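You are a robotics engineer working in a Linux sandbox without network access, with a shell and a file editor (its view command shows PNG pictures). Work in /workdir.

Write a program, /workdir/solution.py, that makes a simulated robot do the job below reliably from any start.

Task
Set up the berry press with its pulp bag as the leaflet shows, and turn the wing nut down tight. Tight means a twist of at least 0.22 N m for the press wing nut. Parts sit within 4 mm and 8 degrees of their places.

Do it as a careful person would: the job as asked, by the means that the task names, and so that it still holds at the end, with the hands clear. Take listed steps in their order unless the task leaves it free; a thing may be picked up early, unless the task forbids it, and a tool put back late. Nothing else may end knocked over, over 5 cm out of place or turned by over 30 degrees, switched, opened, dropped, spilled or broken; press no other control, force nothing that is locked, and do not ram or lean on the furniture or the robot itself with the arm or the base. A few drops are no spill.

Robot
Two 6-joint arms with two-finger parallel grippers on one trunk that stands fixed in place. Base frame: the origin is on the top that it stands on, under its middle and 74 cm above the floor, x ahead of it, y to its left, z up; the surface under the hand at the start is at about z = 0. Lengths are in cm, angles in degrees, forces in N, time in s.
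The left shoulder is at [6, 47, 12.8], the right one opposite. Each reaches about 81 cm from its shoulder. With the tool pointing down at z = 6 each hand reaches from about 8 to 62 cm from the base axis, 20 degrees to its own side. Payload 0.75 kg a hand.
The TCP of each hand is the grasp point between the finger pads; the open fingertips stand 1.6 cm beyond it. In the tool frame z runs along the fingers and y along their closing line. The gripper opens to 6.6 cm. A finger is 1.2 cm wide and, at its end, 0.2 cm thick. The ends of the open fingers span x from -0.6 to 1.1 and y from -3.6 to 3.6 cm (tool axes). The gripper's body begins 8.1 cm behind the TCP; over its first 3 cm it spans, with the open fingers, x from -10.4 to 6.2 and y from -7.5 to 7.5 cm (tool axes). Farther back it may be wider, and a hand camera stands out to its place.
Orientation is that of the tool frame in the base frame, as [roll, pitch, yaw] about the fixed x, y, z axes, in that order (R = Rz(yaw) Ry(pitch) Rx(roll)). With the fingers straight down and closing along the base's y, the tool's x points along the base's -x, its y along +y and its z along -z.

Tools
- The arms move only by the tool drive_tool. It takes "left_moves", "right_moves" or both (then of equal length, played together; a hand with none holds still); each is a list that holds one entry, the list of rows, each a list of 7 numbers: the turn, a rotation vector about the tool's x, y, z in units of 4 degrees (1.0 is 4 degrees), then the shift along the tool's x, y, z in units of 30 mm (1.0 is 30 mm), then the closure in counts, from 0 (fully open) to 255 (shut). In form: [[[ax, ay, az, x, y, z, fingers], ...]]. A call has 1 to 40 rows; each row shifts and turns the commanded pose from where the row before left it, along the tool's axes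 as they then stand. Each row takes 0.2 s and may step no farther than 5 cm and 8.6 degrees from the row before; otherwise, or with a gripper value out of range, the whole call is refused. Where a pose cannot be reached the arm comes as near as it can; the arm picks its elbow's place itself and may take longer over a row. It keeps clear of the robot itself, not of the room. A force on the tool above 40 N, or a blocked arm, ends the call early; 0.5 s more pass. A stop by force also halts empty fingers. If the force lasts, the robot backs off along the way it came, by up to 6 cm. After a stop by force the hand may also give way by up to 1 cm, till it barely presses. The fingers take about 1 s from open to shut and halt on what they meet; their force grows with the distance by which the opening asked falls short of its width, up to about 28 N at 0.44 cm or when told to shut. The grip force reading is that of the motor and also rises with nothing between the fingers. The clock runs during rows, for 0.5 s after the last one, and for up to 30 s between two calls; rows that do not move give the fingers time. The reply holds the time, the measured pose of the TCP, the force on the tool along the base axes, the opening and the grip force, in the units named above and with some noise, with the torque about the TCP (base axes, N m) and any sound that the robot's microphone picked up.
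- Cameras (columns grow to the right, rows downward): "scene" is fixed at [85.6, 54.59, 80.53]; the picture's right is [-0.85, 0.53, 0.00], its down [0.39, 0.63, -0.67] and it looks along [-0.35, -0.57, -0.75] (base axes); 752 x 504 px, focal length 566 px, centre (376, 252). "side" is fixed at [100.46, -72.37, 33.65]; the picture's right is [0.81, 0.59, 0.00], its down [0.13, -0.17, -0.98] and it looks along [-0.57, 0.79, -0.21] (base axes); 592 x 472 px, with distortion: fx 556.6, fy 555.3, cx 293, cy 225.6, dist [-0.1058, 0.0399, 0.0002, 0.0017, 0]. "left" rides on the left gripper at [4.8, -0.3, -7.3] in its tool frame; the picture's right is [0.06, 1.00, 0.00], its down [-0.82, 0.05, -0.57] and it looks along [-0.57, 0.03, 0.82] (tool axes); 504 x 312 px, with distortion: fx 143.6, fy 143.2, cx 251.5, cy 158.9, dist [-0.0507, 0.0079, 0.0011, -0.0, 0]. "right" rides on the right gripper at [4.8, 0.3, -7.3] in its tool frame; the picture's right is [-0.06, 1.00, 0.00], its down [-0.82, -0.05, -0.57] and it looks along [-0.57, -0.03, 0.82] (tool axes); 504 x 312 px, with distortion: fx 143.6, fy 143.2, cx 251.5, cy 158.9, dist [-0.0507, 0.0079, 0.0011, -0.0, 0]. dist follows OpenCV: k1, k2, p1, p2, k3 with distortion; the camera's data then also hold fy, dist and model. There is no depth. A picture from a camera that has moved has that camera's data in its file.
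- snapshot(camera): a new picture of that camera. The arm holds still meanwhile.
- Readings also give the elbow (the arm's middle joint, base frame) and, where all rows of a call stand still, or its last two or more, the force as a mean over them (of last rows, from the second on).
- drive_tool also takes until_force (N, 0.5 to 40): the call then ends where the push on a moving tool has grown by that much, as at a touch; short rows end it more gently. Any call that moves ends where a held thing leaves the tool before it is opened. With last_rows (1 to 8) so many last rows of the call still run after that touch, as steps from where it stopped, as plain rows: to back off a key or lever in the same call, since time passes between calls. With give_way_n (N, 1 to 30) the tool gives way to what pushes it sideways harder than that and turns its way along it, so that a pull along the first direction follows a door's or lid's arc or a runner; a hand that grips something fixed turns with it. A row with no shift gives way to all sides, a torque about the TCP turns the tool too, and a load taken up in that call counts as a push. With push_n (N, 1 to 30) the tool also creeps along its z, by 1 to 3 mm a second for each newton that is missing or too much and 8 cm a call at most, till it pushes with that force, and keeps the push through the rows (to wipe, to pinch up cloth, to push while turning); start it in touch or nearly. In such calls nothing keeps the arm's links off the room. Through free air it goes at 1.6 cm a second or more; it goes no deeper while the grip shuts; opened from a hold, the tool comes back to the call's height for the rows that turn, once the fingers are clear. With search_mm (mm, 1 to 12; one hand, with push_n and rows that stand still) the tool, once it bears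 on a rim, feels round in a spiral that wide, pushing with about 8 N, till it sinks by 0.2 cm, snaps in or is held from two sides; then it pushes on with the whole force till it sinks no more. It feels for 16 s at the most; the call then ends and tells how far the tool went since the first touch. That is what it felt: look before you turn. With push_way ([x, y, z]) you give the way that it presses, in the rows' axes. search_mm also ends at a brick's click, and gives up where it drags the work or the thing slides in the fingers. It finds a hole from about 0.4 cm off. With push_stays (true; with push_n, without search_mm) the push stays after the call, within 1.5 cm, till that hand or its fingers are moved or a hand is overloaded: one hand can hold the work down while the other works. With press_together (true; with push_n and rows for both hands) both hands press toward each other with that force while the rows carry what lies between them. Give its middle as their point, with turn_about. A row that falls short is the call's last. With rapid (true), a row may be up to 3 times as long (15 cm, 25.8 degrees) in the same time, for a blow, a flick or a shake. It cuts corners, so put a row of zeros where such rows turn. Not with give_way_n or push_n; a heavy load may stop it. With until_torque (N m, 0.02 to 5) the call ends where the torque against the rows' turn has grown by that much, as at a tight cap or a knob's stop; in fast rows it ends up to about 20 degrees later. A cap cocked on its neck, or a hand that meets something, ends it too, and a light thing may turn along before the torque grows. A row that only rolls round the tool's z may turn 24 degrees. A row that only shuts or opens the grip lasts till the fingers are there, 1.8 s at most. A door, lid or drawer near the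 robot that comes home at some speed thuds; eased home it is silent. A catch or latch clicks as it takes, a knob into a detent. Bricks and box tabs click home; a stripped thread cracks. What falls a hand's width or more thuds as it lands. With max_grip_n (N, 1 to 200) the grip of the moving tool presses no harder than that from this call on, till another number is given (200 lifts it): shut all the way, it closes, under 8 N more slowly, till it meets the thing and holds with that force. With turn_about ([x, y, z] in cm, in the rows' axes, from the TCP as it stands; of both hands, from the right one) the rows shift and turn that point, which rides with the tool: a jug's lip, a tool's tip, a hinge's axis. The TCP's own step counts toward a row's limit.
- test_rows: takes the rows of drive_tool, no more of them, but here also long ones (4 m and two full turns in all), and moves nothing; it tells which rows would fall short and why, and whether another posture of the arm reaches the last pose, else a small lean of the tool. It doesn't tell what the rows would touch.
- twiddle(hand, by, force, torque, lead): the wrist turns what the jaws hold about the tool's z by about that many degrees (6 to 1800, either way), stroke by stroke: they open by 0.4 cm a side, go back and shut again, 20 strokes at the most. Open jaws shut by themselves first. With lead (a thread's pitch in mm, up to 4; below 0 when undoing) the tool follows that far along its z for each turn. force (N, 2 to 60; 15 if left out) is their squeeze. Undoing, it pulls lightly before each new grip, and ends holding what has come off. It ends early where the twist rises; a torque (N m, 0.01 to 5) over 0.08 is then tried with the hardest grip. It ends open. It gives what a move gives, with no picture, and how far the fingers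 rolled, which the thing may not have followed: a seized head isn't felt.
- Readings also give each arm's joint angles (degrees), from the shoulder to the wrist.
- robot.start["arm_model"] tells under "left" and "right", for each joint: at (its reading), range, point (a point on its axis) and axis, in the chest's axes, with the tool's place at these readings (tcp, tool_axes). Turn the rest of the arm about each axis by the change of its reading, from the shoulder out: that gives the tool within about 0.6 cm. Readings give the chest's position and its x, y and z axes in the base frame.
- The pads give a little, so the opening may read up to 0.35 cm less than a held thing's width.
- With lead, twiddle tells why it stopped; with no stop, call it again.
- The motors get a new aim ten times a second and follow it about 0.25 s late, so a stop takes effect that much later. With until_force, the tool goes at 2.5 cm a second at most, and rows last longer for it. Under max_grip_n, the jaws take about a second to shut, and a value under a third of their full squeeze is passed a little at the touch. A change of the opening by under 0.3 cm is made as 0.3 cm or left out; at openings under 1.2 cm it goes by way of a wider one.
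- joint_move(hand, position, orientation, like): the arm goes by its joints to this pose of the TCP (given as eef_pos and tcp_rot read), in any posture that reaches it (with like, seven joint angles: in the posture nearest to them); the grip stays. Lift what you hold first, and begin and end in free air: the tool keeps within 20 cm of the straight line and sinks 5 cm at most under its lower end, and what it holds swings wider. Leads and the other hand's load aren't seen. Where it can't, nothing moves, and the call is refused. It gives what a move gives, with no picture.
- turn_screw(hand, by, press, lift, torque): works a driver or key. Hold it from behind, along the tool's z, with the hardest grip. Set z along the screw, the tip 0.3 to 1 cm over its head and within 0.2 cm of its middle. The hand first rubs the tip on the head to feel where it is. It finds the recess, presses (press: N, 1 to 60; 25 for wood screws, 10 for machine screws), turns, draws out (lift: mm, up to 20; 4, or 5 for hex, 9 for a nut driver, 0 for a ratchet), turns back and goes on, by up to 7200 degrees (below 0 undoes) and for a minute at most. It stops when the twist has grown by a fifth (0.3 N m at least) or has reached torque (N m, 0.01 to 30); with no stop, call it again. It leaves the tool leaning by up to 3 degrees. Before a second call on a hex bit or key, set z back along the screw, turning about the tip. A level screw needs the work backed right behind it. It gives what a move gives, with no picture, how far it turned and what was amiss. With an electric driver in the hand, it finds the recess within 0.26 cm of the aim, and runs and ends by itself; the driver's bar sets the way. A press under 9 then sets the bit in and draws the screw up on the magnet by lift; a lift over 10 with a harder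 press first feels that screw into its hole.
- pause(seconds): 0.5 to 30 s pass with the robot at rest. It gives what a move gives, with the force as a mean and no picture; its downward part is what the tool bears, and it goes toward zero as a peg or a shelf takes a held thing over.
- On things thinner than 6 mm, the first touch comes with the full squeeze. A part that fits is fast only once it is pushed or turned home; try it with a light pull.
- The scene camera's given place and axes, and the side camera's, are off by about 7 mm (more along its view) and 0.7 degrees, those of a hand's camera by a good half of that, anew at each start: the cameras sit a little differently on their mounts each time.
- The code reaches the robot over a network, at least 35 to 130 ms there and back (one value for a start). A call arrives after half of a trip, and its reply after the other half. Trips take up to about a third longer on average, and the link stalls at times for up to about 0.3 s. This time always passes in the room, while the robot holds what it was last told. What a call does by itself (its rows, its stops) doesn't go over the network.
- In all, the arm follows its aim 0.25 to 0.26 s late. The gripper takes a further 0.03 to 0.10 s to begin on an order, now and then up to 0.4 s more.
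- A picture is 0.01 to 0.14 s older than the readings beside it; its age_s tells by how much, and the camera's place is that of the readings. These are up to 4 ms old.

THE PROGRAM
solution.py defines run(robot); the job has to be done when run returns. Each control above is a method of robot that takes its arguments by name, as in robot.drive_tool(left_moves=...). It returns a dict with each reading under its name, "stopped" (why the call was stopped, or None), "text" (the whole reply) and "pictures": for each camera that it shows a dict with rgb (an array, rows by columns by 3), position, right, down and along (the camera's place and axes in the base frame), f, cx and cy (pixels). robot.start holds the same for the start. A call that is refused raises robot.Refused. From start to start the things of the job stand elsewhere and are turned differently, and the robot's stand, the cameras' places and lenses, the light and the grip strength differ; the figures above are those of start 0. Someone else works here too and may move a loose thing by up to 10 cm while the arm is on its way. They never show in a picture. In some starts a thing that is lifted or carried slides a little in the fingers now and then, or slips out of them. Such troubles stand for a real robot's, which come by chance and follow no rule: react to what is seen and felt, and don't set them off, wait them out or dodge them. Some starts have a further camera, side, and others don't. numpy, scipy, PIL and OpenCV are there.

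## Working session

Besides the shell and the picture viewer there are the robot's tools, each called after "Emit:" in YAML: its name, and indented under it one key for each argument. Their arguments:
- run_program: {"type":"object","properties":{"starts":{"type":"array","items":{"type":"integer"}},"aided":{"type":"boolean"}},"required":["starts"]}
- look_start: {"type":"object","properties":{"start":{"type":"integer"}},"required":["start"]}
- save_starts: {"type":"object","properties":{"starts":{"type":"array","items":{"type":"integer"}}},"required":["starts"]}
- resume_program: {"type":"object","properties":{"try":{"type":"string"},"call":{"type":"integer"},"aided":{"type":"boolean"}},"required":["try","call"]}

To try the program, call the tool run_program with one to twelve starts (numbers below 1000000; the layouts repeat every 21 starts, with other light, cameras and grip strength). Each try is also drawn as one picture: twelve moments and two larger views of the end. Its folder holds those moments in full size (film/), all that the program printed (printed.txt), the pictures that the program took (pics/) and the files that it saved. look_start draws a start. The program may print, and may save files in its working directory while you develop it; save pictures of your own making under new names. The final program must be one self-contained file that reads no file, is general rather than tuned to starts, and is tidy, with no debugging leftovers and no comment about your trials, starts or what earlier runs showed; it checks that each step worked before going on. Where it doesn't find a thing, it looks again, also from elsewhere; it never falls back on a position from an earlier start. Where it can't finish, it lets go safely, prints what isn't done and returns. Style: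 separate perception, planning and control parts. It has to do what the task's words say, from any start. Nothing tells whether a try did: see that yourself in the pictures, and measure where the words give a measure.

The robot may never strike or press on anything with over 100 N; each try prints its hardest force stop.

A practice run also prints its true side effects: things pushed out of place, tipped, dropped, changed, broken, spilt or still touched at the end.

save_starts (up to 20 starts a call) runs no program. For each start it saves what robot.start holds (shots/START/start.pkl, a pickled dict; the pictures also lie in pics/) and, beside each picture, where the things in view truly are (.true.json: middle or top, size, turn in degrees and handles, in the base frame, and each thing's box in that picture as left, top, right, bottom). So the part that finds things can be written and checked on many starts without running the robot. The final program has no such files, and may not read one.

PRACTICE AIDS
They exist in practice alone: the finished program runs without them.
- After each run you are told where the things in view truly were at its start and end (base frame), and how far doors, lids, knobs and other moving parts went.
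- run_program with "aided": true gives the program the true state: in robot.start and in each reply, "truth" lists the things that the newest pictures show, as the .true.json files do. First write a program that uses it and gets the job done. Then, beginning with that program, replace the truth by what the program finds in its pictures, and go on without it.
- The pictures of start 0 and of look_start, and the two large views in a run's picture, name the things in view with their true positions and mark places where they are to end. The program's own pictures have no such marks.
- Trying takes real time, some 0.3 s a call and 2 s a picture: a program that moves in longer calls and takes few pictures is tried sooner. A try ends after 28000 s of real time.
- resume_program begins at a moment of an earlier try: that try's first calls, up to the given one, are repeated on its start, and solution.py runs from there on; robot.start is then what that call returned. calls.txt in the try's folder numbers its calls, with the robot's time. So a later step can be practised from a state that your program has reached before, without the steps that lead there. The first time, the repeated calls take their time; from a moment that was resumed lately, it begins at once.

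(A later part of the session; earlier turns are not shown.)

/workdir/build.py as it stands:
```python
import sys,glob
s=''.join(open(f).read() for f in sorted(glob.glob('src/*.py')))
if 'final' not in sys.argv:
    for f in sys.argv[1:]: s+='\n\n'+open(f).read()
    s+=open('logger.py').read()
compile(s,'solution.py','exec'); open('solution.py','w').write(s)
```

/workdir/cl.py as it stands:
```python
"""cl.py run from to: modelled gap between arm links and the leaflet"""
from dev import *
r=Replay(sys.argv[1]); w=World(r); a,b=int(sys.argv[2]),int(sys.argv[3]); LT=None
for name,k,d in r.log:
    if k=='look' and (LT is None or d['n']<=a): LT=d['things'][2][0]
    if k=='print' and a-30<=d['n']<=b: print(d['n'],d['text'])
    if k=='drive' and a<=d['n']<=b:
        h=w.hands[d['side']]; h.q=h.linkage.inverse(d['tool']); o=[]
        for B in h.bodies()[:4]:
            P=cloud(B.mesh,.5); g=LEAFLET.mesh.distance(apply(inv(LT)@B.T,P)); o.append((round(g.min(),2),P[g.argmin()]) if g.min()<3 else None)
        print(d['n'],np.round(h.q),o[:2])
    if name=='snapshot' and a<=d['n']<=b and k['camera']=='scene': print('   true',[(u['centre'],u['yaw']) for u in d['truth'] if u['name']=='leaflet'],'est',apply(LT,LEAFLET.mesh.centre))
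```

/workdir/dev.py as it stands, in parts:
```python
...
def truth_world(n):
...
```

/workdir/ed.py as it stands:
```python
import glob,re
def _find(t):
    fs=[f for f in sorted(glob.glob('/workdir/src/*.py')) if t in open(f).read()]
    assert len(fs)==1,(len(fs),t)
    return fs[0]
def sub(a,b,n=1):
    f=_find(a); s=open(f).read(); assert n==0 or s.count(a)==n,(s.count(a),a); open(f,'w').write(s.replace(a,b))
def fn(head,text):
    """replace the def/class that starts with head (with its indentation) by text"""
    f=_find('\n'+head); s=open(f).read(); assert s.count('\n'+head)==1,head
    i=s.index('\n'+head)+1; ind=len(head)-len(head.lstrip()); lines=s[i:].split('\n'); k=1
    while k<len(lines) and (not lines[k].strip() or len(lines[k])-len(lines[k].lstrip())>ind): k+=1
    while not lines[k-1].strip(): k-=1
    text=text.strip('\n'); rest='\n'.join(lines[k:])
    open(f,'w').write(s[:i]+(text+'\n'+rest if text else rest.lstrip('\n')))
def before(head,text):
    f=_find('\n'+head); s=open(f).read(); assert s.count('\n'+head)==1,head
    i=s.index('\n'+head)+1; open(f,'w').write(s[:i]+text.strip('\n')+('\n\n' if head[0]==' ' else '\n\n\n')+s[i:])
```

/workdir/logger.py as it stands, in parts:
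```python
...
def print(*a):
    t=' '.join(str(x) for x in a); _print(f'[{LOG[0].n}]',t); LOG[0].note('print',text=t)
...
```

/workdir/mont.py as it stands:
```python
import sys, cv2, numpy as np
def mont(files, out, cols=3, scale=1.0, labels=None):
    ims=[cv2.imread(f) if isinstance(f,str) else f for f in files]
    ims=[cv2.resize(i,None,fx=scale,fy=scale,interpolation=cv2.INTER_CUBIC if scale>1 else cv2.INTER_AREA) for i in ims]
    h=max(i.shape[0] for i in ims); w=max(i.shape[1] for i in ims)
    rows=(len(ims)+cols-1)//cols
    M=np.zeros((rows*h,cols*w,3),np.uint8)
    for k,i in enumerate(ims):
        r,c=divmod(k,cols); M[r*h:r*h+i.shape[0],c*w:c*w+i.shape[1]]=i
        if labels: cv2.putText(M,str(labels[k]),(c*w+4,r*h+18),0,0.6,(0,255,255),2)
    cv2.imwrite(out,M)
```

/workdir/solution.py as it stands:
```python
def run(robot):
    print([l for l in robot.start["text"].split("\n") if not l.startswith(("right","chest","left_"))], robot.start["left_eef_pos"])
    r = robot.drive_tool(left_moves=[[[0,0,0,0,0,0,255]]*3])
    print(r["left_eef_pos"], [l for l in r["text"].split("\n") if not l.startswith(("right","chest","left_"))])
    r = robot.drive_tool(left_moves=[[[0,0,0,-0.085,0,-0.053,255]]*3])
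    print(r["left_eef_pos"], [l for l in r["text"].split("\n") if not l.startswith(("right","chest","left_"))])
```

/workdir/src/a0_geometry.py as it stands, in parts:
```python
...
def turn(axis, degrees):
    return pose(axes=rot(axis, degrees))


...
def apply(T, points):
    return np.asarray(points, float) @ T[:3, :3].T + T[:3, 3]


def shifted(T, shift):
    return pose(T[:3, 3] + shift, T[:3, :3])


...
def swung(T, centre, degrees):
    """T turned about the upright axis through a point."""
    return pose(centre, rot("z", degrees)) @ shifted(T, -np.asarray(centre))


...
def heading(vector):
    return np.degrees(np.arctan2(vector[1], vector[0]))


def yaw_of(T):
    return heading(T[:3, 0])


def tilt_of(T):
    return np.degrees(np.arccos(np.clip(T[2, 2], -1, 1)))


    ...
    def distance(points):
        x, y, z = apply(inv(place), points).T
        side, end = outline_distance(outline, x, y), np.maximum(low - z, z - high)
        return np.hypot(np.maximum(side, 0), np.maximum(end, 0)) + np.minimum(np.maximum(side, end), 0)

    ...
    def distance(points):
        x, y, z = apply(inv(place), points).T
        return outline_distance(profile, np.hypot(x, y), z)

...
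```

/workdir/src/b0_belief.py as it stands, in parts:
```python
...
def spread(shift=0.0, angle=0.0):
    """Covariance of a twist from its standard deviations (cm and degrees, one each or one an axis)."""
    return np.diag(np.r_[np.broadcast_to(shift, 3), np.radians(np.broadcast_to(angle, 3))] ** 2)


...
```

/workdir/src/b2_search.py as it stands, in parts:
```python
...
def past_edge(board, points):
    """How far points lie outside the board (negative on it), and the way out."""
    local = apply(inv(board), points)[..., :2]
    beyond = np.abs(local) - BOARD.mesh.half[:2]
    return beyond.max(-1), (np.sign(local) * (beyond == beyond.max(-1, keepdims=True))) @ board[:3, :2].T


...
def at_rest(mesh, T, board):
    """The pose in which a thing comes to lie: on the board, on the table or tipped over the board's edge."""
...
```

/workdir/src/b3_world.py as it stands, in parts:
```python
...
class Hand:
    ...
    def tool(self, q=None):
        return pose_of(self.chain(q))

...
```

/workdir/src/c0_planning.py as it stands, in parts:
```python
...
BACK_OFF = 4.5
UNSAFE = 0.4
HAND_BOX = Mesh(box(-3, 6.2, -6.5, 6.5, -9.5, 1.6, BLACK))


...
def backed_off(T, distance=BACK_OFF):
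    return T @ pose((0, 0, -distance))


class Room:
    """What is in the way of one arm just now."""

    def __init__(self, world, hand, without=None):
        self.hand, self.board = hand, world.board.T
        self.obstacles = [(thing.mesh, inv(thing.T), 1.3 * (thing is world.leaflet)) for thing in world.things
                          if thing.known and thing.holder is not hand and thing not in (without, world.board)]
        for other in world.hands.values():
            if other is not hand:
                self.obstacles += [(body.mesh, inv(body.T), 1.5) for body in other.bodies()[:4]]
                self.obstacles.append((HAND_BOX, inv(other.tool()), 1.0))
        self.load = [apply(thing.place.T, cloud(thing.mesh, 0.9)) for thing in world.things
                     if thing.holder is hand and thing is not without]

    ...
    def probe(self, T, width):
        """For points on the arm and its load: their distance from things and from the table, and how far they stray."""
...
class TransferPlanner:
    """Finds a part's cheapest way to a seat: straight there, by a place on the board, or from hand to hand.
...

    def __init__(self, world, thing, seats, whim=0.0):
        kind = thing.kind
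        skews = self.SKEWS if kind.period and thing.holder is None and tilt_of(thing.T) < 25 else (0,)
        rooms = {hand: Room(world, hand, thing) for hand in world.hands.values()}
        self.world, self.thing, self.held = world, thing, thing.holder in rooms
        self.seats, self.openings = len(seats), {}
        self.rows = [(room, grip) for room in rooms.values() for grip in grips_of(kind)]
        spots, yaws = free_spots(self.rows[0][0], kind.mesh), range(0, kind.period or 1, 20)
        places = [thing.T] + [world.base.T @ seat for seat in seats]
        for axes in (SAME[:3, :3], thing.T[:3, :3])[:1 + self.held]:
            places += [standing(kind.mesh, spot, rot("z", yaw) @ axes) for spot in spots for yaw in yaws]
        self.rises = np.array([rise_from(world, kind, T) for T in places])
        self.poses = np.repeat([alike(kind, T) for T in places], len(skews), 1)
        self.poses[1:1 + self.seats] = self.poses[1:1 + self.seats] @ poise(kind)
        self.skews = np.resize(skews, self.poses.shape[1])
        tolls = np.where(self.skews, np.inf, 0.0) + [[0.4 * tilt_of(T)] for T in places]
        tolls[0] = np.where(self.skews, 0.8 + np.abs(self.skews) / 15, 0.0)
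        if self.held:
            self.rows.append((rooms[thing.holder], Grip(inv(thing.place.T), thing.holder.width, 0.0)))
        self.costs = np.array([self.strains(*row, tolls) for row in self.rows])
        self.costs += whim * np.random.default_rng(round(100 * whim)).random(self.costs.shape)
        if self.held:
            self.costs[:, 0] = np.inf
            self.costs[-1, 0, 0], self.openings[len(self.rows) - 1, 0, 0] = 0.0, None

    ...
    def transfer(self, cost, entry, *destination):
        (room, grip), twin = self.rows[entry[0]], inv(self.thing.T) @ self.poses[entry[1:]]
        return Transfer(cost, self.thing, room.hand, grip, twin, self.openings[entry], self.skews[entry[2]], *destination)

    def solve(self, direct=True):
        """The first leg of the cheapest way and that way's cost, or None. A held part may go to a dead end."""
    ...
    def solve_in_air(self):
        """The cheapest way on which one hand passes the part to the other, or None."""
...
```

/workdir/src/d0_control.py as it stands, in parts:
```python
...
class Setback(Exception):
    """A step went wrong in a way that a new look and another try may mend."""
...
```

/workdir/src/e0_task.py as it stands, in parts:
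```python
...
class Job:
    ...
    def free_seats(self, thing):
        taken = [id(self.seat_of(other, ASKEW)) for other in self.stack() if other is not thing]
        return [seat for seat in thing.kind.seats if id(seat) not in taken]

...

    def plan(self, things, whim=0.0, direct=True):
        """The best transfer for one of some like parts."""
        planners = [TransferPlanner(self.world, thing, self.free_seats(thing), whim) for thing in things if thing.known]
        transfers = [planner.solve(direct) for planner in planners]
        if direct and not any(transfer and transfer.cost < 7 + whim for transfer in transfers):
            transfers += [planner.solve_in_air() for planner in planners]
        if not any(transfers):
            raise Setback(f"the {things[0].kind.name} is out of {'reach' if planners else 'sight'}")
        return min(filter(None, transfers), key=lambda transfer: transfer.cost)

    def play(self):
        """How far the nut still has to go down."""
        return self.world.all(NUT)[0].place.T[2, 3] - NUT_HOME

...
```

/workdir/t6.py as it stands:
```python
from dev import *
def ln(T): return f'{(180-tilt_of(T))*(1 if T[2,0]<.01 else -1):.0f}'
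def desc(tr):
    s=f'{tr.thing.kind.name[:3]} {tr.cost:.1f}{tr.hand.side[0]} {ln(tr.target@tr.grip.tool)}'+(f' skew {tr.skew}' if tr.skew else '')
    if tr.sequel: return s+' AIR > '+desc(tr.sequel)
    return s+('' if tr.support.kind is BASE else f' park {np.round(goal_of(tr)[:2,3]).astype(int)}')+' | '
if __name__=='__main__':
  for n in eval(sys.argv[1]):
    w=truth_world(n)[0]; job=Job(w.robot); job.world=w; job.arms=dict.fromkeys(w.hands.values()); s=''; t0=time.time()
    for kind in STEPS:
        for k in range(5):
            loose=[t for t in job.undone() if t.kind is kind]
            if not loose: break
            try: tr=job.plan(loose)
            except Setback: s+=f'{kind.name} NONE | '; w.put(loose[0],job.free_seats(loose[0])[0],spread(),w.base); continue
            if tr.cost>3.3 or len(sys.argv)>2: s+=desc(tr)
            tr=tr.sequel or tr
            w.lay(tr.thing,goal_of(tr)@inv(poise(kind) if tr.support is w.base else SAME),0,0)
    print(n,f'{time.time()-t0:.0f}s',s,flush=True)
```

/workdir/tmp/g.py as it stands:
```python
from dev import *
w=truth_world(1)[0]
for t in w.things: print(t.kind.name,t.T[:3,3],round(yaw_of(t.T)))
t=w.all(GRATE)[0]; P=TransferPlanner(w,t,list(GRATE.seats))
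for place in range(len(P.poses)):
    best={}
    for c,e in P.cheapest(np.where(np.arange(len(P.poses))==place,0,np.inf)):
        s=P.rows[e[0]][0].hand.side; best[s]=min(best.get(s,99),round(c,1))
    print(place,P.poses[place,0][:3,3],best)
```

View /workdir/shots/1/pics/000_scene.png

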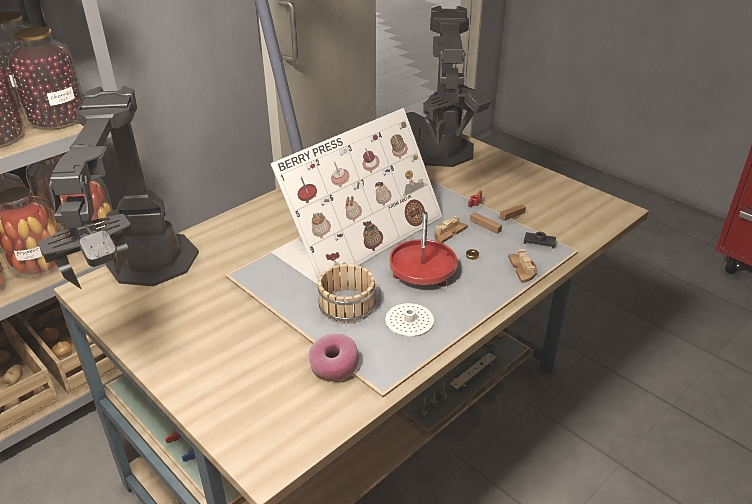

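```bash
cd /workdir && export OMP_NUM_THREADS=1 OPENBLAS_NUM_THREADS=1 && cp tmp/g.py t9.py && python t9.py && python t7.py 1 grate 0 "[0,1]" 4 r
```

```text
board [45.5  0.6  0.9] 97
base [51.   1.3  0.9] 97
leaflet [29.22 -1.4   0.9 ] 97
bag [ 63.16 -32.16   0.75] -7
grate [ 62.5 -12.2   0.9] 100
drum [ 50.  -20.    0.9] 97
nut [36.2 32.6  0.9] 107
ring [53.4 15.1  0.9] -121
plate [44.51 17.62  0.9 ] 97
plate [63.52 19.1   0.9 ] -29
block [45.8 27.1  0.9] 99
block [46.42 36.36  0.7 ] 4
yoke [59.5 32.5  0.9] -145
0 [ 62.5 -12.2   0.9] {'right': 1.3}
1 [51.   1.3  3.7] {'left': 0.5, 'right': 1.5}
2 [ 66.5 -14.    0.9] {'right': 0.5}
base [51.   1.3  0.9] 97 leaflet [29.22 -1.4   0.9 ]
[ 62.5 -12.2   0.9] 100 0
place 0 174
   r pinch [0.  0.  1.6] lean 27/64 skew 0 strain 1.0 safety 2.54 ('at', array([ 6.2,  1.2, -8.6]), 'drum')
   r pinch [0.  0.  1.6] lean 27/64 skew 0 strain 1.0 safety 2.54 ('at', array([ 6.2,  1.2, -8.6]), 'drum')
   r pinch [0.  0.  1.6] lean 36/76 skew 0 strain 0.7 safety 1.94 ('at', array([ 2.3,  5.6, -8.1]), 'drum')
   r pinch [0.  0.  1.6] lean 36/76 skew 0 strain 0.7 safety 1.94 ('at', array([ 2.3,  5.6, -8.1]), 'drum')
place 1 116
   r pinch [0.  0.  1.6] lean 54/85 skew 0 strain 0.2 safety 1.07 ('at', 'forearm', '?')
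   r pinch [0.  0.  1.6] lean 54/85 skew 0 strain 0.2 safety 1.07 ('at', 'forearm', '?')
   r pinch [0.  0.  1.6] lean 54/73 skew 0 strain 0.3 safety 0.91 ('at', 'forearm', '?')
   r pinch [0.  0.  1.6] lean 54/73 skew 0 strain 0.3 safety 0.91 ('at', 'forearm', '?')
```

```bash
cd /workdir && export OMP_NUM_THREADS=1 OPENBLAS_NUM_THREADS=1 && cat > t9.py <<'E'
from dev import *
w=truth_world(1)[0]
t=w.all(GRATE)[0]; P=TransferPlanner(w,t,list(GRATE.seats))
for r,(room,grip) in enumerate(P.rows):
    if grip.cost>3 or room.hand.side!='right': continue
    o=[]
    for place in (0,1):
        best=(-9,)
        for k in np.flatnonzero(P.costs[r,place]<np.inf):
            T=P.poses[place,k]@grip.tool; res=[]
            for TT,wd in [(backed_off(T,s*BACK_OFF),grip.width+.6) for s in(0,.3,1)]+[(shifted(T,s*P.rises[place]*UP),grip.width) for s in(.5,1)]:
                g,h,s=room.probe(TT,wd); i=(g/s).argmin(); res.append((round((g/s).min(),2),round(s[i],2),round(heading(T[:3,2]))) if (h>2.5*s-.3).all() else (0,'table'))
            best=max(best,min(res,key=lambda x:x[0]),key=lambda x:x[0])
        o.append(best)
    print(round(180-tilt_of(grip.tool)),round(grip.tool[2,0],1),o)
E
python t9.py | sort -n | uniq; python cl.py 032_start10 1 2 >/dev/null 2>&1; cat mv.py; python mv.py 032
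```

```text
0 0.0 [(-9,), (-9,)]
9 -0.2 [(-9,), (-9,)]
9 0.2 [(-9,), (-9,)]
18 -0.3 [(-9,), (-9,)]
18 0.3 [(-9,), (-9,)]
27 -0.5 [(2.54, 0.45, 64), (-9,)]
27 0.5 [(-0.17, 0.9, 4), (-9,)]
36 -0.6 [(1.94, 0.44, 76), (-0.5, 0.9, 61)]
36 0.6 [(0.34, 0.36, 76), (-9,)]
45 -0.7 [(0.33, 0.44, 76), (0.23, 0.9, 61)]
45 0.7 [(-0.84, 0.41, 16), (0.3, 0.9, 61)]
54 -0.8 [(-0.22, 0.5, 88), (1.07, 0.9, 85)]
54 0.8 [(-1.06, 0.33, 4), (-0.05, 0.62, 61)]
63 -0.9 [(-1.0, 0.35, 76), (-0.06, 0.9, 61)]
63 0.9 [(0, 'table'), (-0.38, 0.48, 85)]
72 -1.0 [(-0.37, 0.44, 76), (-0.66, 0.48, 97)]
72 1.0 [(0, 'table'), (0, 'table')]
81 -1.0 [(-9,), (-9,)]
"""mv.py prefix [min]: when base, leaflet and loose things that aren't handled moved"""
from dev import *
lim=float(sys.argv[2]) if len(sys.argv)>2 else .25
for run in sorted(glob.glob(f'runs/{sys.argv[1]}*')):
    L=loadlog(os.path.basename(run)); old=None; last=''; n0=0; o=[]; cur=''
    for name,k,d in L:
        if k=='print' and not d['text'].startswith(('survey',' find')):
            last=' '.join(d['text'].split()[:3]); cur=d['text'].split()[1] if d['text'].startswith('grasp') else cur
        if name=='snapshot' and k['camera']=='scene' and d.get('truth'):
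            T=[u for u in d['truth'] if NAMES[u['name']]]
            for u in T if old else []:
                vs=[v for v in old if v['name']==u['name']]; n=NAMES[u['name']]
                if len(vs)!=1+(n in('plate','block')) or n==cur or n not in('base','leaflet') and u['centre'][2]>4.6: continue
                v=min(vs,key=lambda v:np.linalg.norm(np.subtract(u['centre'],v['centre']))); g=np.linalg.norm(np.subtract(u['centre'],v['centre'])); y=wrap(u['yaw']-v['yaw'])
                if g>lim or abs(y)>1.5*lim/.25: o.append(f"{n0}-{d['n']} [{last}] {n} {g:.1f}/{y:.0f}")
            old=T; n0=d['n']
    print(run[5:],'; '.join(o))
032_start10 474-484 [lower block left] leaflet 0.7/0; 996-1030 [stroke 0.15 z] base 0.3/-2
032_start11 
032_start13 327-335 [recover] block 0.7/-9; 1026-1068 [stroke 0.09 z] base 0.3/-3
032_start2 
032_start5 
032_start9 
```

```bash
cd /workdir && export OMP_NUM_THREADS=1 OPENBLAS_NUM_THREADS=1 && cat > tmp/e.py <<'E'
import sys; sys.path.insert(0,'/workdir')
from ed import *
sub('''UNSAFE = 0.4
''','''UNSAFE = 0.4
WIDE_BERTH, NARROW_BERTH = 1.3, 0.6
''')
sub('''    """What is in the way of one arm just now."""

    def __init__(self, world, hand, without=None):''','''    """What is in the way of one arm just now. The leaflet, which tips easily, is given an extra berth."""

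    def __init__(self, world, hand, without=None, berth=WIDE_BERTH):''')
sub('1.3 * (thing is world.leaflet)','berth * (thing is world.leaflet)')
sub('def __init__(self, world, thing, seats, whim=0.0):','def __init__(self, world, thing, seats, whim=0.0, berth=WIDE_BERTH):')
sub('rooms = {hand: Room(world, hand, thing) for','rooms = {hand: Room(world, hand, thing, berth) for')
fn('    def plan(self','''
    def plan(self, things, whim=0.0, direct=True):
        """The best transfer for one of some like parts."""
        seen = [thing for thing in things if thing.known]
        for berth in (WIDE_BERTH, NARROW_BERTH):
            planners = [TransferPlanner(self.world, thing, self.free_seats(thing), whim, berth) for thing in seen]
            transfers = [planner.solve(direct) for planner in planners]
            if direct and not any(transfer and transfer.cost < 7 + whim for transfer in transfers):
                transfers += [planner.solve_in_air() for planner in planners]
            if any(transfers):
                return min(filter(None, transfers), key=lambda transfer: transfer.cost)
        raise Setback(f"the {things[0].kind.name} is out of {'reach' if seen else 'sight'}")
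''')
E
python tmp/e.py && cat > t10.py <<'E'
"""t10.py layouts seed: planner after a random displacement of each part"""
from t6 import *
rng=np.random.default_rng(int(sys.argv[2])); kinds=sys.argv[3:] 
for n in eval(sys.argv[1]):
    w=truth_world(n)[0]; job=Job(w.robot); job.world=w; job.arms=dict.fromkeys(w.hands.values()); s=''; t0=time.time()
    for kind in STEPS:
        for i,t in enumerate(w.all(kind)):
            T0=t.T
            for _ in range(200):
                T=at_rest(t.mesh,swung(shifted(T0,rot('z',rng.uniform(0,360))[:,0]*rng.uniform(6,10)),T0[:3,3],0)@turn('z',rng.uniform(-30,30)),w.board.T)
                P=apply(T,t.mesh.skin); c=apply(T,t.mesh.centre)
                g=min(o.mesh.distance(apply(inv(o.T),np.vstack([P,P+2*UP]))).min() for o in w.things if o not in(t,w.board))
                ins=any(np.hypot(*(c-o.T[:3,3])[:2])<6 for o in w.all(DRUM) if o is not t)
                if g>1 and not ins and c[0]<68 and past_edge(w.board.T,c)[0]<6: break
            else: T=T0
            if not kinds or kind.name in kinds:
                w.lay(t,T,0,0)
                try:
                    tr=job.plan([t])
                    if tr.cost>9: s+=desc(tr)
                except Setback:
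                    near=min((o.mesh.distance(apply(inv(o.T),P)).min().round(1),o.kind.name) for o in w.things if o not in(t,w.board))
                    s+=f'{kind.name} NONE at {np.round(c[:2])} yaw {yaw_of(T):.0f} tilt {tilt_of(T):.0f} {near}| '
            w.put(t,kind.seats[i],spread(),w.base)
    print(n,f'{time.time()-t0:.0f}s',s,flush=True)
E
python t6.py "[1]" all; (timeout 540 python t10.py "range(0,21,2)" 1 > tmp/a.txt & timeout 540 python t10.py "range(1,21,2)" 2 > tmp/b.txt; wait; cat tmp/a.txt tmp/b.txt | sort -n)
```

```text
1 34s gra 7.4r 36 park [ 66 -14] | gra 4.1r 45 | bag 1.4r 34 | dru 1.4r 45 | pla 2.6l -27 | pla 2.6l 36 | blo 2.0l 36 | blo 7.7l -55 AIR > blo 7.7r 36 | yok 1.6l 36 | rin 0.7l 54 | nut 0.6l 45 | 
0 15s 
1 8s 
2 14s 
3 14s 
4 13s 
5 15s 
6 17s 
7 11s 
8 16s 
9 11s 
10 14s 
11 11s 
12 13s 
13 20s 
14 64s yoke NONE at [68.  1.] yaw -105 tilt 16 (11.3, 'base')| 
15 17s 
16 9s 
17 11s 
18 21s grate NONE at [68. -4.] yaw -126 tilt 6 (10.8, 'base')| 
19 13s 
20 13s 
```

```bash
cd /workdir && python build.py
```

```text
(no output)
```

Emit:
run_program:
  starts: [1,12,14,15,16,17]
  aided: true

```text
start 1: the program ran to its end; ended at 1478 s after 1177 calls; force stops 0; side effects: none; picture: runs/034_start1/film.png
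truly, at the start (base frame, cm): berry press base middle [51.0, 1.3, 9.3], turned 97.0 degrees; drain grate middle [62.5, -12.2, 2.2], turned 100.0 degrees; berry pulp bag middle [63.2, -32.5, 2.7], turned -7.0 degrees; slatted press drum middle [50.0, -20.0, 4.4], turned 97.0 degrees; half-round press plate middle [41.9, 17.3, 2.5], turned 97.0 degrees; press block middle [45.8, 27.1, 1.9], turned 99.0 degrees; half-round press plate middle [64.8, 21.4, 2.5], turned -29.0 degrees; press block middle [46.4, 36.5, 1.7], turned 4.0 degrees; press yoke middle [59.5, 32.5, 2.2], turned -145.0 degrees; thrust ring middle [53.4, 15.1, 1.4], turned -121.0 degrees; press wing nut middle [36.2, 32.6, 2.3], turned 107.0 degrees; leaflet middle [29.2, -1.3, 14.2], turned 97.0 degrees; project board middle [45.5, 0.6, 0.5], turned 97.0 degrees
truly, at the end (base frame, cm): berry press base middle [50.8, 1.4, 9.3], turned 97.0 degrees; berry pulp bag middle [50.8, 1.3, 6.3], turned 43.0 degrees; slatted press drum middle [50.7, 1.5, 7.2], turned 39.0 degrees; half-round press plate middle [48.1, 1.0, 9.9], turned 97.0 degrees; press block middle [51.1, -0.8, 11.9], turned -83.0 degrees; half-round press plate middle [53.5, 1.7, 9.9], turned -83.0 degrees; press block middle [50.7, 3.4, 11.9], turned 97.0 degrees; press yoke middle [50.8, 1.5, 13.6], turned 97.0 degrees; thrust ring middle [50.9, 1.3, 15.4], turned -81.0 degrees; press wing nut middle [50.8, 1.4, 17.3], turned 31.0 degrees; leaflet middle [29.3, -1.3, 14.2], turned 97.0 degrees; project board middle [45.5, 0.6, 0.5], turned 97.0 degrees
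[1177] Not done: the plate isn't in its place

start 12: the program ran to its end; ended at 431 s after 390 calls; force stops 0; side effects: none; picture: runs/034_start12/film.png
truly, at the start (base frame, cm): berry press base middle [42.9, -2.9, 9.3], turned 89.0 degrees; drain grate middle [56.3, -14.5, 2.2], turned 89.0 degrees; berry pulp bag middle [58.8, -29.4, 2.9], turned 28.0 degrees; slatted press drum middle [40.2, -28.3, 4.4], turned 110.0 degrees; half-round press plate middle [36.0, 14.2, 2.5], turned 89.0 degrees; press block middle [31.6, 24.4, 1.9], turned 99.0 degrees; half-round press plate middle [44.8, 29.9, 2.5], turned -16.0 degrees; press block middle [57.7, 19.0, 1.9], turned -169.0 degrees; press yoke middle [59.9, -2.8, 2.2], turned -176.0 degrees; thrust ring middle [49.9, 9.3, 1.4], turned -118.0 degrees; press wing nut middle [57.0, 28.2, 2.3], turned 171.0 degrees; leaflet middle [21.0, -2.6, 14.2], turned 89.0 degrees; project board middle [37.4, -2.8, 0.5], turned 89.0 degrees
truly, at the end (base frame, cm): berry press base middle [42.9, -2.9, 9.3], turned 89.0 degrees; drain grate middle [42.9, -2.9, 5.0], turned 126.0 degrees; berry pulp bag middle [58.8, -29.3, 2.9], turned 28.0 degrees; slatted press drum middle [40.2, -28.3, 4.4], turned 110.0 degrees; half-round press plate middle [36.0, 14.2, 2.5], turned 89.0 degrees; press block middle [31.6, 24.4, 1.9], turned 99.0 degrees; half-round press plate middle [44.8, 29.9, 2.5], turned -16.0 degrees; press block middle [57.7, 19.0, 1.9], turned -169.0 degrees; press yoke middle [59.9, -2.8, 2.2], turned -176.0 degrees; thrust ring middle [49.9, 9.4, 1.4], turned -118.0 degrees; press wing nut middle [57.0, 28.2, 2.3], turned 171.0 degrees; project board middle [37.4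, -2.8, 0.5], turned 89.0 degrees; leaflet middle [21.1, -2.6, 14.2], turned 89.0 degrees
[132] Setback: the right hand is blocked
[155] Setback: the right hand is blocked
[178] Setback: the right hand is blocked
[200] Setback: the right hand is blocked
[223] Setback: the right hand is blocked
[245] Setback: the right hand is blocked
[267] Setback: the right hand is blocked
[291] Setback: the right hand is blocked
[313] Setback: the right hand is blocked
[335] Setback: the right hand is blocked
[358] Setback: the right hand is blocked
[381] Setback: the right hand is blocked
[390] Giving up: couldn't seat the bag
[390] Not done: the bag isn't in its place; the drum isn't in its place; the plate isn't in its place; the plate isn't in its place; the block isn't in its place; the block isn't in its place; the yoke isn't in its place; the ring isn't in its place; the nut isn't in its place; the nut isn't tight

start 14: the program ran to its end; ended at 1324 s after 1021 calls; force stops 0; side effects: none; picture: runs/034_start14/film.png
truly, at the start (base frame, cm): berry press base middle [45.7, -3.8, 9.3], turned 85.0 degrees; drain grate middle [61.6, -8.3, 2.2], turned -104.0 degrees; berry pulp bag middle [60.8, -35.7, 2.9], turned 101.0 degrees; slatted press drum middle [41.9, -24.7, 4.4], turned 180.0 degrees; half-round press plate middle [40.0, 13.7, 2.5], turned 85.0 degrees; press block middle [41.6, 22.2, 1.9], turned 91.0 degrees; half-round press plate middle [50.2, 12.9, 2.5], turned -95.0 degrees; press block middle [44.1, 29.6, 1.9], turned 180.0 degrees; press yoke middle [63.9, 8.3, 2.2], turned -118.0 degrees; thrust ring middle [49.4, -15.1, 1.4], turned -8.0 degrees; press wing nut middle [62.4, 28.8, 2.3], turned 17.0 degrees; leaflet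 middle [23.9, -2.1, 14.2], turned 85.0 degrees; project board middle [40.2, -3.4, 0.5], turned 85.0 degrees
truly, at the end (base frame, cm): berry press base middle [45.7, -3.8, 9.3], turned 85.0 degrees; berry pulp bag middle [45.6, -4.1, 6.3], turned -175.0 degrees; slatted press drum middle [45.6, -3.9, 7.2], turned 127.0 degrees; half-round press plate middle [43.0, -3.6, 9.9], turned 85.0 degrees; press block middle [45.3, -5.9, 11.9], turned 86.0 degrees; half-round press plate middle [48.3, -4.0, 9.9], turned -95.0 degrees; press block middle [45.9, -1.8, 11.9], turned -94.0 degrees; press yoke middle [45.8, -3.8, 13.6], turned -94.0 degrees; thrust ring middle [45.7, -3.9, 15.4], turned -30.0 degrees; press wing nut middle [45.7, -3.8, 17.3], turned -79.0 degrees; leaflet middle [23.9, -2.1, 14.2], turned 85.0 degrees; project board middle [40.2, -3.4, 0.5], turned 85.0 degrees
[615]     match 0.19 err 0.1 true tilt 0 z 1.4
[1021] The press is set up and its wing nut is tight.

start 15: the program ran to its end; ended at 1208 s after 1008 calls; force stops 0; side effects: none; picture: runs/034_start15/film.png
truly, at the start (base frame, cm): berry press base middle [40.2, 0.1, 9.3], turned 83.0 degrees; drain grate middle [55.6, -11.6, 2.2], turned -6.0 degrees; berry pulp bag middle [51.5, -32.5, 2.9], turned -172.0 degrees; slatted press drum middle [35.9, -22.8, 4.4], turned 83.0 degrees; half-round press plate middle [35.1, 17.8, 2.5], turned 83.0 degrees; press block middle [38.4, 28.2, 1.9], turned -122.0 degrees; half-round press plate middle [45.2, 16.6, 2.5], turned -97.0 degrees; press block middle [64.7, 29.8, 1.9], turned 178.0 degrees; press yoke middle [56.0, 18.1, 2.2], turned 152.0 degrees; thrust ring middle [55.1, -1.5, 1.4], turned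 -87.0 degrees; press wing nut middle [55.0, 32.0, 2.3], turned -65.0 degrees; leaflet middle [18.5, 2.6, 14.2], turned 83.0 degrees; project board middle [34.7, 0.7, 0.5], turned 83.0 degrees
truly, at the end (base frame, cm): berry press base middle [40.2, 0.1, 9.3], turned 83.0 degrees; berry pulp bag middle [40.1, 0.0, 6.3], turned 152.0 degrees; slatted press drum middle [40.0, 0.3, 7.2], turned 29.0 degrees; half-round press plate middle [37.5, 0.5, 9.9], turned 83.0 degrees; press block middle [40.4, 2.3, 11.9], turned 83.0 degrees; half-round press plate middle [42.8, -0.1, 9.9], turned -97.0 degrees; press block middle [39.9, -1.9, 11.9], turned -97.0 degrees; press yoke middle [40.2, 0.2, 13.6], turned 83.0 degrees; thrust ring middle [40.1, 0.1, 15.4], turned -77.0 degrees; press wing nut middle [40.2, 0.1, 17.3], turned -141.0 degrees; leaflet middle [18.5, 2.6, 14.2], turned 83.0 degrees; project board middle [34.8, 0.7, 0.5], turned 83.0 degrees
[1008] The press is set up and its wing nut is tight.

start 16: the program ran to its end; ended at 1404 s after 1124 calls; force stops 0; side effects: none; picture: runs/034_start16/film.png
truly, at the start (base frame, cm): berry press base middle [42.0, 1.0, 9.3], turned 94.0 degrees; drain grate middle [59.9, -10.0, 2.2], turned -148.0 degrees; berry pulp bag middle [57.8, -30.8, 2.9], turned 27.0 degrees; slatted press drum middle [41.3, -18.7, 4.4], turned 177.0 degrees; half-round press plate middle [33.6, 17.4, 2.5], turned 94.0 degrees; press block middle [38.0, 27.0, 1.9], turned 96.0 degrees; half-round press plate middle [44.9, 19.1, 2.5], turned -65.0 degrees; press block middle [34.9, 35.2, 1.8], turned 135.0 degrees; press yoke middle [60.9, 17.0, 2.2], turned -94.0 degrees; thrust ring middle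 [54.7, 1.0, 1.4], turned 0.0 degrees; press wing nut middle [60.1, 35.7, 2.3], turned -79.0 degrees; leaflet middle [20.2, -0.7, 14.2], turned 94.0 degrees; project board middle [36.6, 0.6, 0.5], turned 94.0 degrees
truly, at the end (base frame, cm): berry press base middle [42.1, 0.8, 9.3], turned 93.0 degrees; berry pulp bag middle [42.0, 0.6, 6.3], turned 77.0 degrees; slatted press drum middle [42.1, 0.8, 7.2], turned 120.0 degrees; half-round press plate middle [39.4, 0.6, 9.9], turned 94.0 degrees; press block middle [42.3, -1.2, 11.9], turned -85.0 degrees; half-round press plate middle [44.7, 1.1, 9.9], turned -85.0 degrees; press block middle [41.8, 3.0, 11.9], turned 95.0 degrees; press yoke middle [42.0, 0.9, 13.6], turned -86.0 degrees; thrust ring middle [42.1, 0.9, 15.4], turned 1.0 degrees; press wing nut middle [42.1, 0.8, 17.3], turned -112.0 degrees; project board middle [36.6, 0.6, 0.5], turned 94.0 degrees; leaflet middle [20.2, -0.7, 14.2], turned 94.0 degrees
[663] Setback: the right hand is empty
[673]  find ring True was 0.00 moved 2.7 [ -1.  -12.6  -0. ] tilt 0
[673]     match 0.82 err 0.5 true tilt 0 z 1.4
[754] Setback: the nut isn't where it was
[768] Setback: the nut isn't where it was
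[1124] The press is set up and its wing nut is tight.

start 17: the program ran to its end; ended at 1310 s after 1088 calls; force stops 0; side effects: none; picture: runs/034_start17/film.png
truly, at the start (base frame, cm): berry press base middle [43.2, 0.4, 9.3], turned 95.0 degrees; drain grate middle [57.5, -9.9, 2.2], turned 95.0 degrees; berry pulp bag middle [55.8, -32.4, 2.9], turned 83.0 degrees; slatted press drum middle [42.4, -19.5, 4.4], turned -81.0 degrees; half-round press plate middle [34.7, 16.8, 2.5], turned 95.0 degrees; press block middle [39.0, 26.4, 1.9], turned 97.0 degrees; half-round press plate middle [44.9, 17.6, 2.5], turned -85.0 degrees; press block middle [35.5, 32.7, 1.9], turned -61.0 degrees; press yoke middle [62.4, 17.4, 2.2], turned -97.0 degrees; thrust ring middle [62.4, 3.8, 1.4], turned 7.0 degrees; press wing nut middle [28.0, 30.5, 2.3], turned -74.0 degrees; leaflet middle [21.4, -1.3, 14.2], turned 95.0 degrees; project board middle [37.7, 0.0, 0.5], turned 95.0 degrees
truly, at the end (base frame, cm): berry press base middle [43.3, 0.4, 9.3], turned 94.0 degrees; berry pulp bag middle [43.2, 0.4, 6.3], turned 72.0 degrees; slatted press drum middle [43.3, 0.5, 7.2], turned -129.0 degrees; half-round press plate middle [40.7, 0.3, 9.9], turned 94.0 degrees; press block middle [43.4, -1.6, 11.9], turned -86.0 degrees; half-round press plate middle [46.0, 0.6, 9.9], turned -86.0 degrees; press block middle [43.1, 2.6, 11.9], turned -86.0 degrees; press yoke middle [43.2, 0.4, 13.6], turned -87.0 degrees; thrust ring middle [43.3, 0.5, 15.4], turned -42.0 degrees; press wing nut middle [43.3, 0.4, 17.3], turned -105.0 degrees; leaflet middle [21.4, -1.3, 14.2], turned 95.0 degrees; project board middle [37.7, 0.0,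 0.5], turned 95.0 degrees
[356]  find plate True was 0.10 moved 6.9 [13.9 -1.4 -0. ] tilt 0
[356]     match 0.73 err 0.5 true tilt 0 z 2.5
[356] Setback: the plate isn't where it was
[450] Setback: the left hand is empty
[460]  find block True was 0.00 moved 6.7 [28.9  0.3  1.4] tilt 18
[460]     match 0.77 err 0.5 true tilt 18 z 3.3
[1088] The press is set up and its wing nut is tight.
```

```bash
cd /workdir && export OMP_NUM_THREADS=1 OPENBLAS_NUM_THREADS=1 && python ck.py 034; python mv.py 034; cat tr.py tl.py show.py; python tr.py 034_start12 108 134
```

```text
034_start1  ba 0.10 dr 0.14 pl 0.12 pl 0.09 bl 0.12 bl 0.18 yo 0.12 ri 0.17 nu 0.01 | grasps 12 air 1 setb 0 finds 0 strokes 13 0.42 z 14.95
034_start12  gr 0.03 ba 31.01!! dr 25.70!! pl 19.07!! pl 33.67/75!! bl 29.38/10!! bl 26.64/-78!! yo 20.44/-85!! ri 19.84!! nu 37.29!! | grasps 13 air 0 setb 12 finds 0 strokes 0 
034_start14  ba 0.32 dr 0.14 pl 0.09 pl 0.04 bl 0.22 bl 0.09 yo 0.12 ri 0.14 nu 0.01 | grasps 11 air 1 setb 0 finds 1 strokes 14 0.43 z 14.96
034_start15  ba 0.14 dr 0.28 pl 0.12 pl 0.12 bl 0.13 bl 0.10 yo 0.12 ri 0.14 nu 0.01 | grasps 10 air 0 setb 0 finds 2 strokes 16 0.44 z 14.95
034_start16  ba 0.22 dr 0.01 pl 0.10 pl 0.17/2 bl 0.13/2 bl 0.22/2 yo 0.15 ri 0.14 nu 0.01 | grasps 13 air 0 setb 3 finds 4 strokes 13 0.42 z 14.97
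034_start17  gr 0.10 ba 0.10 dr 0.10 pl 0.09 pl 0.08 bl 0.11 bl 0.12 yo 0.12 ri 0.14 nu 0.01 | grasps 12 air 0 setb 2 finds 2 strokes 13 0.47 z 14.93
034_start1 816-823 [grasp nut left] board 54.2/0
034_start12 
034_start14 
034_start15 
034_start16 
034_start17 724-731 [grasp nut left] board 53.8/1
"""tr.py run [from to]: changes of the true poses in the press frame"""
from dev import *
L=loadlog(sys.argv[1]); a,b=(int(sys.argv[2]),int(sys.argv[3])) if len(sys.argv)>3 else (0,1e9); seen=[]; B=None
for name,k,d in L:
    if k=='print' and a<=d['n']<=b and not d['text'].startswith(('survey','carry')): print(d['n'],'#',d['text'][:70])
    if name=='note' or not d.get('truth'): continue
    T=d['truth']; base=[u for u in T if 'base' in u['name']]
    if not base: continue
    if B is None: yaw=[u for u in T if 'board' in u['name']][0]['yaw']; B0=np.array(base[0]['centre'])
    B=flat_pose(*base[0]['centre'][:2],.9,yaw); o=''
    for u in T:
        n=NAMES[u['name']]; c=apply(inv(B),u['centre']) if n!='base' else np.array(u['centre'])-B0; v=np.r_[c,wrap(u['yaw']-yaw,180)*(n in('plate','block','yoke','nut','base')),u['tilt']]
        if n in('board','leaflet','') or np.hypot(*c[:2])>7: continue
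        if not any(m==n and (np.abs(v-x)<[.15,.15,.09,1.2,1.2]).all() for m,x in seen): seen=[(m,x) for m,x in seen if m!=n or np.linalg.norm((v-x)[:2])>1.5]+[(n,v)]; o+=f' {n} {np.round(c,2)} yaw {v[3]:.0f} tilt {v[4]:.0f};'
    if o and a<=d['n']<=b: print(d['n'],o)
"""tl.py run from to : timeline"""
from dev import *
L=loadlog(sys.argv[1]); a,b=(int(sys.argv[2]),int(sys.argv[3])) if len(sys.argv)>3 else (0,0); opt=sys.argv[4] if len(sys.argv)>4 else ''
KINDS=[t.kind for t in World(Still(0)).things]; truth=[]
class TT:
    def __init__(s,k,T): s.kind,s.mesh,s.T=k,k.mesh,T
for i,(name,k,d) in enumerate(L):
    if name!='note':
        if 'left_force' in d: last=d
        if d.get('truth') and (name=='start' or k['camera']=='scene'): truth=d['truth']
        if 'text' in d and (not b or a<=d['n']<=b): print(d['n'],'  >>',[l for l in d['text'].split('\n') if not l.startswith(('left','right','chest','time'))])
        continue
    if k=='print' and (not b or a<=d['n']<=b): print(d['n'],'#',d['text'])
    if not a<=d['n']<=b: continue
    if k=='drive':
        s=d['side']; e=apply(d['tool'],PINCH)-apply(d['want'],PINCH)
        print(d['n'],s[0],apply(d['tool'],PINCH) if not d['held'] else d['held'][0][:3,3],'lag',e,'F',np.round(last[s+'_force']).astype(int),'w',last[s+'_gripper_width'],*(['M',last[s+'_moment'],np.degrees(twist_between(d['want'],d['tool'])[3:])] if 'M' in opt else []))
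    if k=='look':
        o=''
        for kind,(T,known,holder,m) in zip(KINDS,d['things']):
            if known and (holder or kind.name in opt): o+=f" {kind.name} {m and round(m,2)} {T[:3,3]} tilt {tilt_of(T):.1f}"+(f" err {error(TT(kind,T),truth)}" if truth and any(v[1]=='scene' for v in d['views']) else '')
        print(d['n'],'LOOK',[v[1] for v in d['views']],o)
"""show.py run n,n,n [scale] [size]: overlays for the snapshots with these call numbers (n or n:camera = the next look from n on)"""
from dev import *
L=loadlog(sys.argv[1]); sc=float(sys.argv[3]) if len(sys.argv)>3 else 2; size=int(sys.argv[4]) if len(sys.argv)>4 else 240
KINDS=[t.kind for t in World(Still(0)).things]; calls={d['n']:d for name,k,d in L if name!='note'}; ims=[]; labels=[]
for a in sys.argv[2].split(','):
    n,_,cam=a.partition(':'); side='left'
    for name,k,d in L:
        if k=='drive': side=d['side']
        vs=[v for v in d['views'] if v[0]>=int(n) and (not cam or v[1].startswith(cam) or cam=='h' and v[1] in('left','right'))] if k=='look' else []
        if vs: break
    if not vs: continue
    n,c,T=vs[0]; v=View(pic(calls[n]['pictures'][c]),[T]); B=[Body(kind.mesh,[t[0]],kind is not BOARD) for kind,t in zip(KINDS,d['things']) if t[1]]
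    for H,wd in d['hands'].values(): B+=[Body(PALM,[H],False)]+[Body(m,[H@pose((0,s*wd/2,0))],False) for s in (1,-1) for m in FINGERS[s]]
    if size==0: ims.append(draw(v,B,sc))
    elif c in d['hands']: ims.append(draw(v,B,sc,(252-size/2,max(0,120-size/2),size,size),gain=1.2))
    else: ims.append(draw(v,B,sc*1.5,around(v,d['hands'][side][0][:3,3]-2*UP,size/1.5),gain=1.2))
    labels.append(f'{n} {c}')
mont(ims,'tmp/a.png',max(1,min(len(ims),int(1600/ims[0].shape[1]))),1.0,labels)
118 # grasp bag right cost 1.4 skew 0 base lean 34
132 # Setback: the right hand is blocked
132 # recover
```

```bash
cd /workdir && export OMP_NUM_THREADS=1 OPENBLAS_NUM_THREADS=1 && python tl.py 034_start12 118 134 bagM; python tl.py 034_start12 140 156 bagM;  python show.py 034_start12 120:h,123:h,120:sc,120:si 2 240
```

```text
118 LOOK ['scene', 'side', 'left', 'right']  bag 0.64 [ 58.5  -30.08   0.92] tilt 0.3 err [-0.31 -0.68  0.02  0.    0.28]
118 # grasp bag right cost 1.4 skew 0 base lean 34
119 r [ 41.33 -33.91  26.32] lag [-0.13 -0.29 -0.35] F [7 3 2] w 6.11 M [0.13, -0.09, 0.08] [-0.88  0.24 -0.36]
120 r [ 54.32 -33.51   6.02] lag [-0.36 -0.11 -0.87] F [1 0 3] w 6.11 M [0.01, 0.12, 0.12] [-0.45  1.14 -0.03]
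123 LOOK ['right', 'scene', 'side']  bag 0.59 [ 58.66 -29.98   0.92] tilt 0.4 err [-0.15 -0.58  0.02  0.    0.4 ]
124 r [ 55.43 -32.69   4.02] lag [-0.2  -0.09 -0.65] F [-9 -2  2] w 6.11 M [-0.05, 0.04, -0.02] [-0.18  0.8  -0.44]
125 r [ 55.57 -32.62   4.67] lag [-0.05 -0.02  0.01] F [ 5  1 -4] w 6.11 M [-0.01, 0.17, -0.02] [-0.16 -0.2   0.27]
126 LOOK ['right']  bag 0.56 [ 58.69 -29.97   0.93] tilt 0.5
127 r [ 56.73 -32.1    3.52] lag [ 0.43 -0.07  0.67] F [-11  -4  11] w 6.07 M [-0.17, 0.55, 0.05] [ 0.06 -0.42  0.14]
128 r [ 56.75 -32.13   3.5 ] lag [ 0.45 -0.1   0.65] F [ 2 -2 13] w 5.97 M [-0.12, 0.24, 0.07] [ 0.18 -1.09 -0.33]
129 r [ 56.74 -32.14   3.49] lag [ 0.45 -0.1   0.64] F [-2 -2 15] w 5.91 M [-0.06, 0.12, -0.08] [ 0.18 -1.09 -0.32]
130 r [ 56.72 -32.15   3.48] lag [ 0.43 -0.11  0.63] F [10  1 16] w 5.87 M [-0.18, 0.42, 0.07] [ 0.16 -1.24 -0.32]
131 r [ 56.71 -32.16   3.46] lag [ 0.42 -0.12  0.61] F [ 2 -2 14] w 5.84 M [-0.05, 0.05, 0.04] [ 0.1  -1.16 -0.42]
132 r [ 56.76 -32.11   3.53] lag [0.04 0.04 0.07] F [ 0 -1  4] w 6.01 M [-0.02, 0.33, 0.05] [ 0.12 -0.16  0.  ]
132 # Setback: the right hand is blocked
132 # recover
133 r [ 56.76 -32.11   3.53] lag [0.04 0.04 0.07] F [-1 -2  4] w 6.01 M [0.01, 0.35, 0.05] [ 0.12 -0.16  0.  ]
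134 r [ 56.65 -32.17   3.94] lag [-0.11 -0.05 -0.09] F [ 1  0 -6] w 6.11 M [0.02, -0.13, 0.02] [-0.34  0.26  0.18]
141 LOOK ['scene', 'side', 'left', 'right']  bag 0.64 [ 58.69 -29.97   0.93] tilt 0.5 err [-0.12 -0.58  0.03  0.    0.51]
141 # grasp bag right cost 1.4 skew 0 base lean 34
142 r [ 41.73 -33.86  27.01] lag [ 0.03 -0.21  0.36] F [ 4  0 -2] w 6.11 M [0.12, -0.07, -0.01] [-0.41 -0.77 -0.11]
143 r [ 54.35 -33.39   6.  ] lag [-0.48 -0.11 -0.89] F [-2  0  3] w 6.11 M [-0.13, 0.11, 0.19] [-0.31  1.39  0.25]
146 LOOK ['right', 'scene', 'side']  bag 0.6 [ 58.68 -29.96   0.93] tilt 0.6 err [-0.14 -0.57  0.03  0.    0.59]
147 r [ 55.51 -32.69   4.17] lag [-0.13 -0.11 -0.49] F [-9 -3  1] w 6.11 M [-0.05, 0.15, 0.06] [-0.56  0.68  0.06]
148 r [ 55.64 -32.59   4.77] lag [ 0.01 -0.    0.11] F [ 2  2 -4] w 6.11 M [-0.01, -0.07, -0.07] [-0.17 -0.16  0.37]
149 LOOK ['right']  bag 0.57 [ 58.7  -29.96   0.93] tilt 0.6
150 r [ 56.44 -32.3    3.54] lag [ 0.14 -0.27  0.69] F [-11  -4  11] w 6.07 M [-0.18, 0.6, 0.03] [ 0.21 -0.49 -0.16]
151 r [ 56.67 -32.22   3.54] lag [ 0.37 -0.19  0.69] F [-5 -4 12] w 6.07 M [-0.21, 0.57, 0.01] [ 0.34 -1.15 -0.23]
152 r [ 56.67 -32.23   3.5 ] lag [ 0.37 -0.2   0.65] F [ 3 -2 16] w 5.97 M [-0.26, 0.46, 0.1] [ 0.28 -1.07 -0.13]
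153 r [ 56.67 -32.25   3.5 ] lag [ 0.37 -0.22  0.65] F [ 3 -2 18] w 5.94 M [-0.15, 0.56, 0.15] [ 0.35 -1.02 -0.43]
154 r [ 56.67 -32.25   3.5 ] lag [ 0.37 -0.22  0.66] F [ 3 -2 20] w 5.97 M [-0.22, 0.65, 0.11] [ 0.34 -1.02 -0.53]
155 r [ 56.69 -32.23   3.57] lag [0.02 0.02 0.07] F [-5  0  1] w 6.01 M [0.0, 0.03, -0.01] [-0.08 -0.06 -0.  ]
155 # Setback: the right hand is blocked
155 # recover
156 r [ 56.69 -32.23   3.57] lag [0.02 0.02 0.07] F [-4 -1  2] w 6.01 M [0.08, -0.01, -0.01] [-0.08 -0.06 -0.  ]
```

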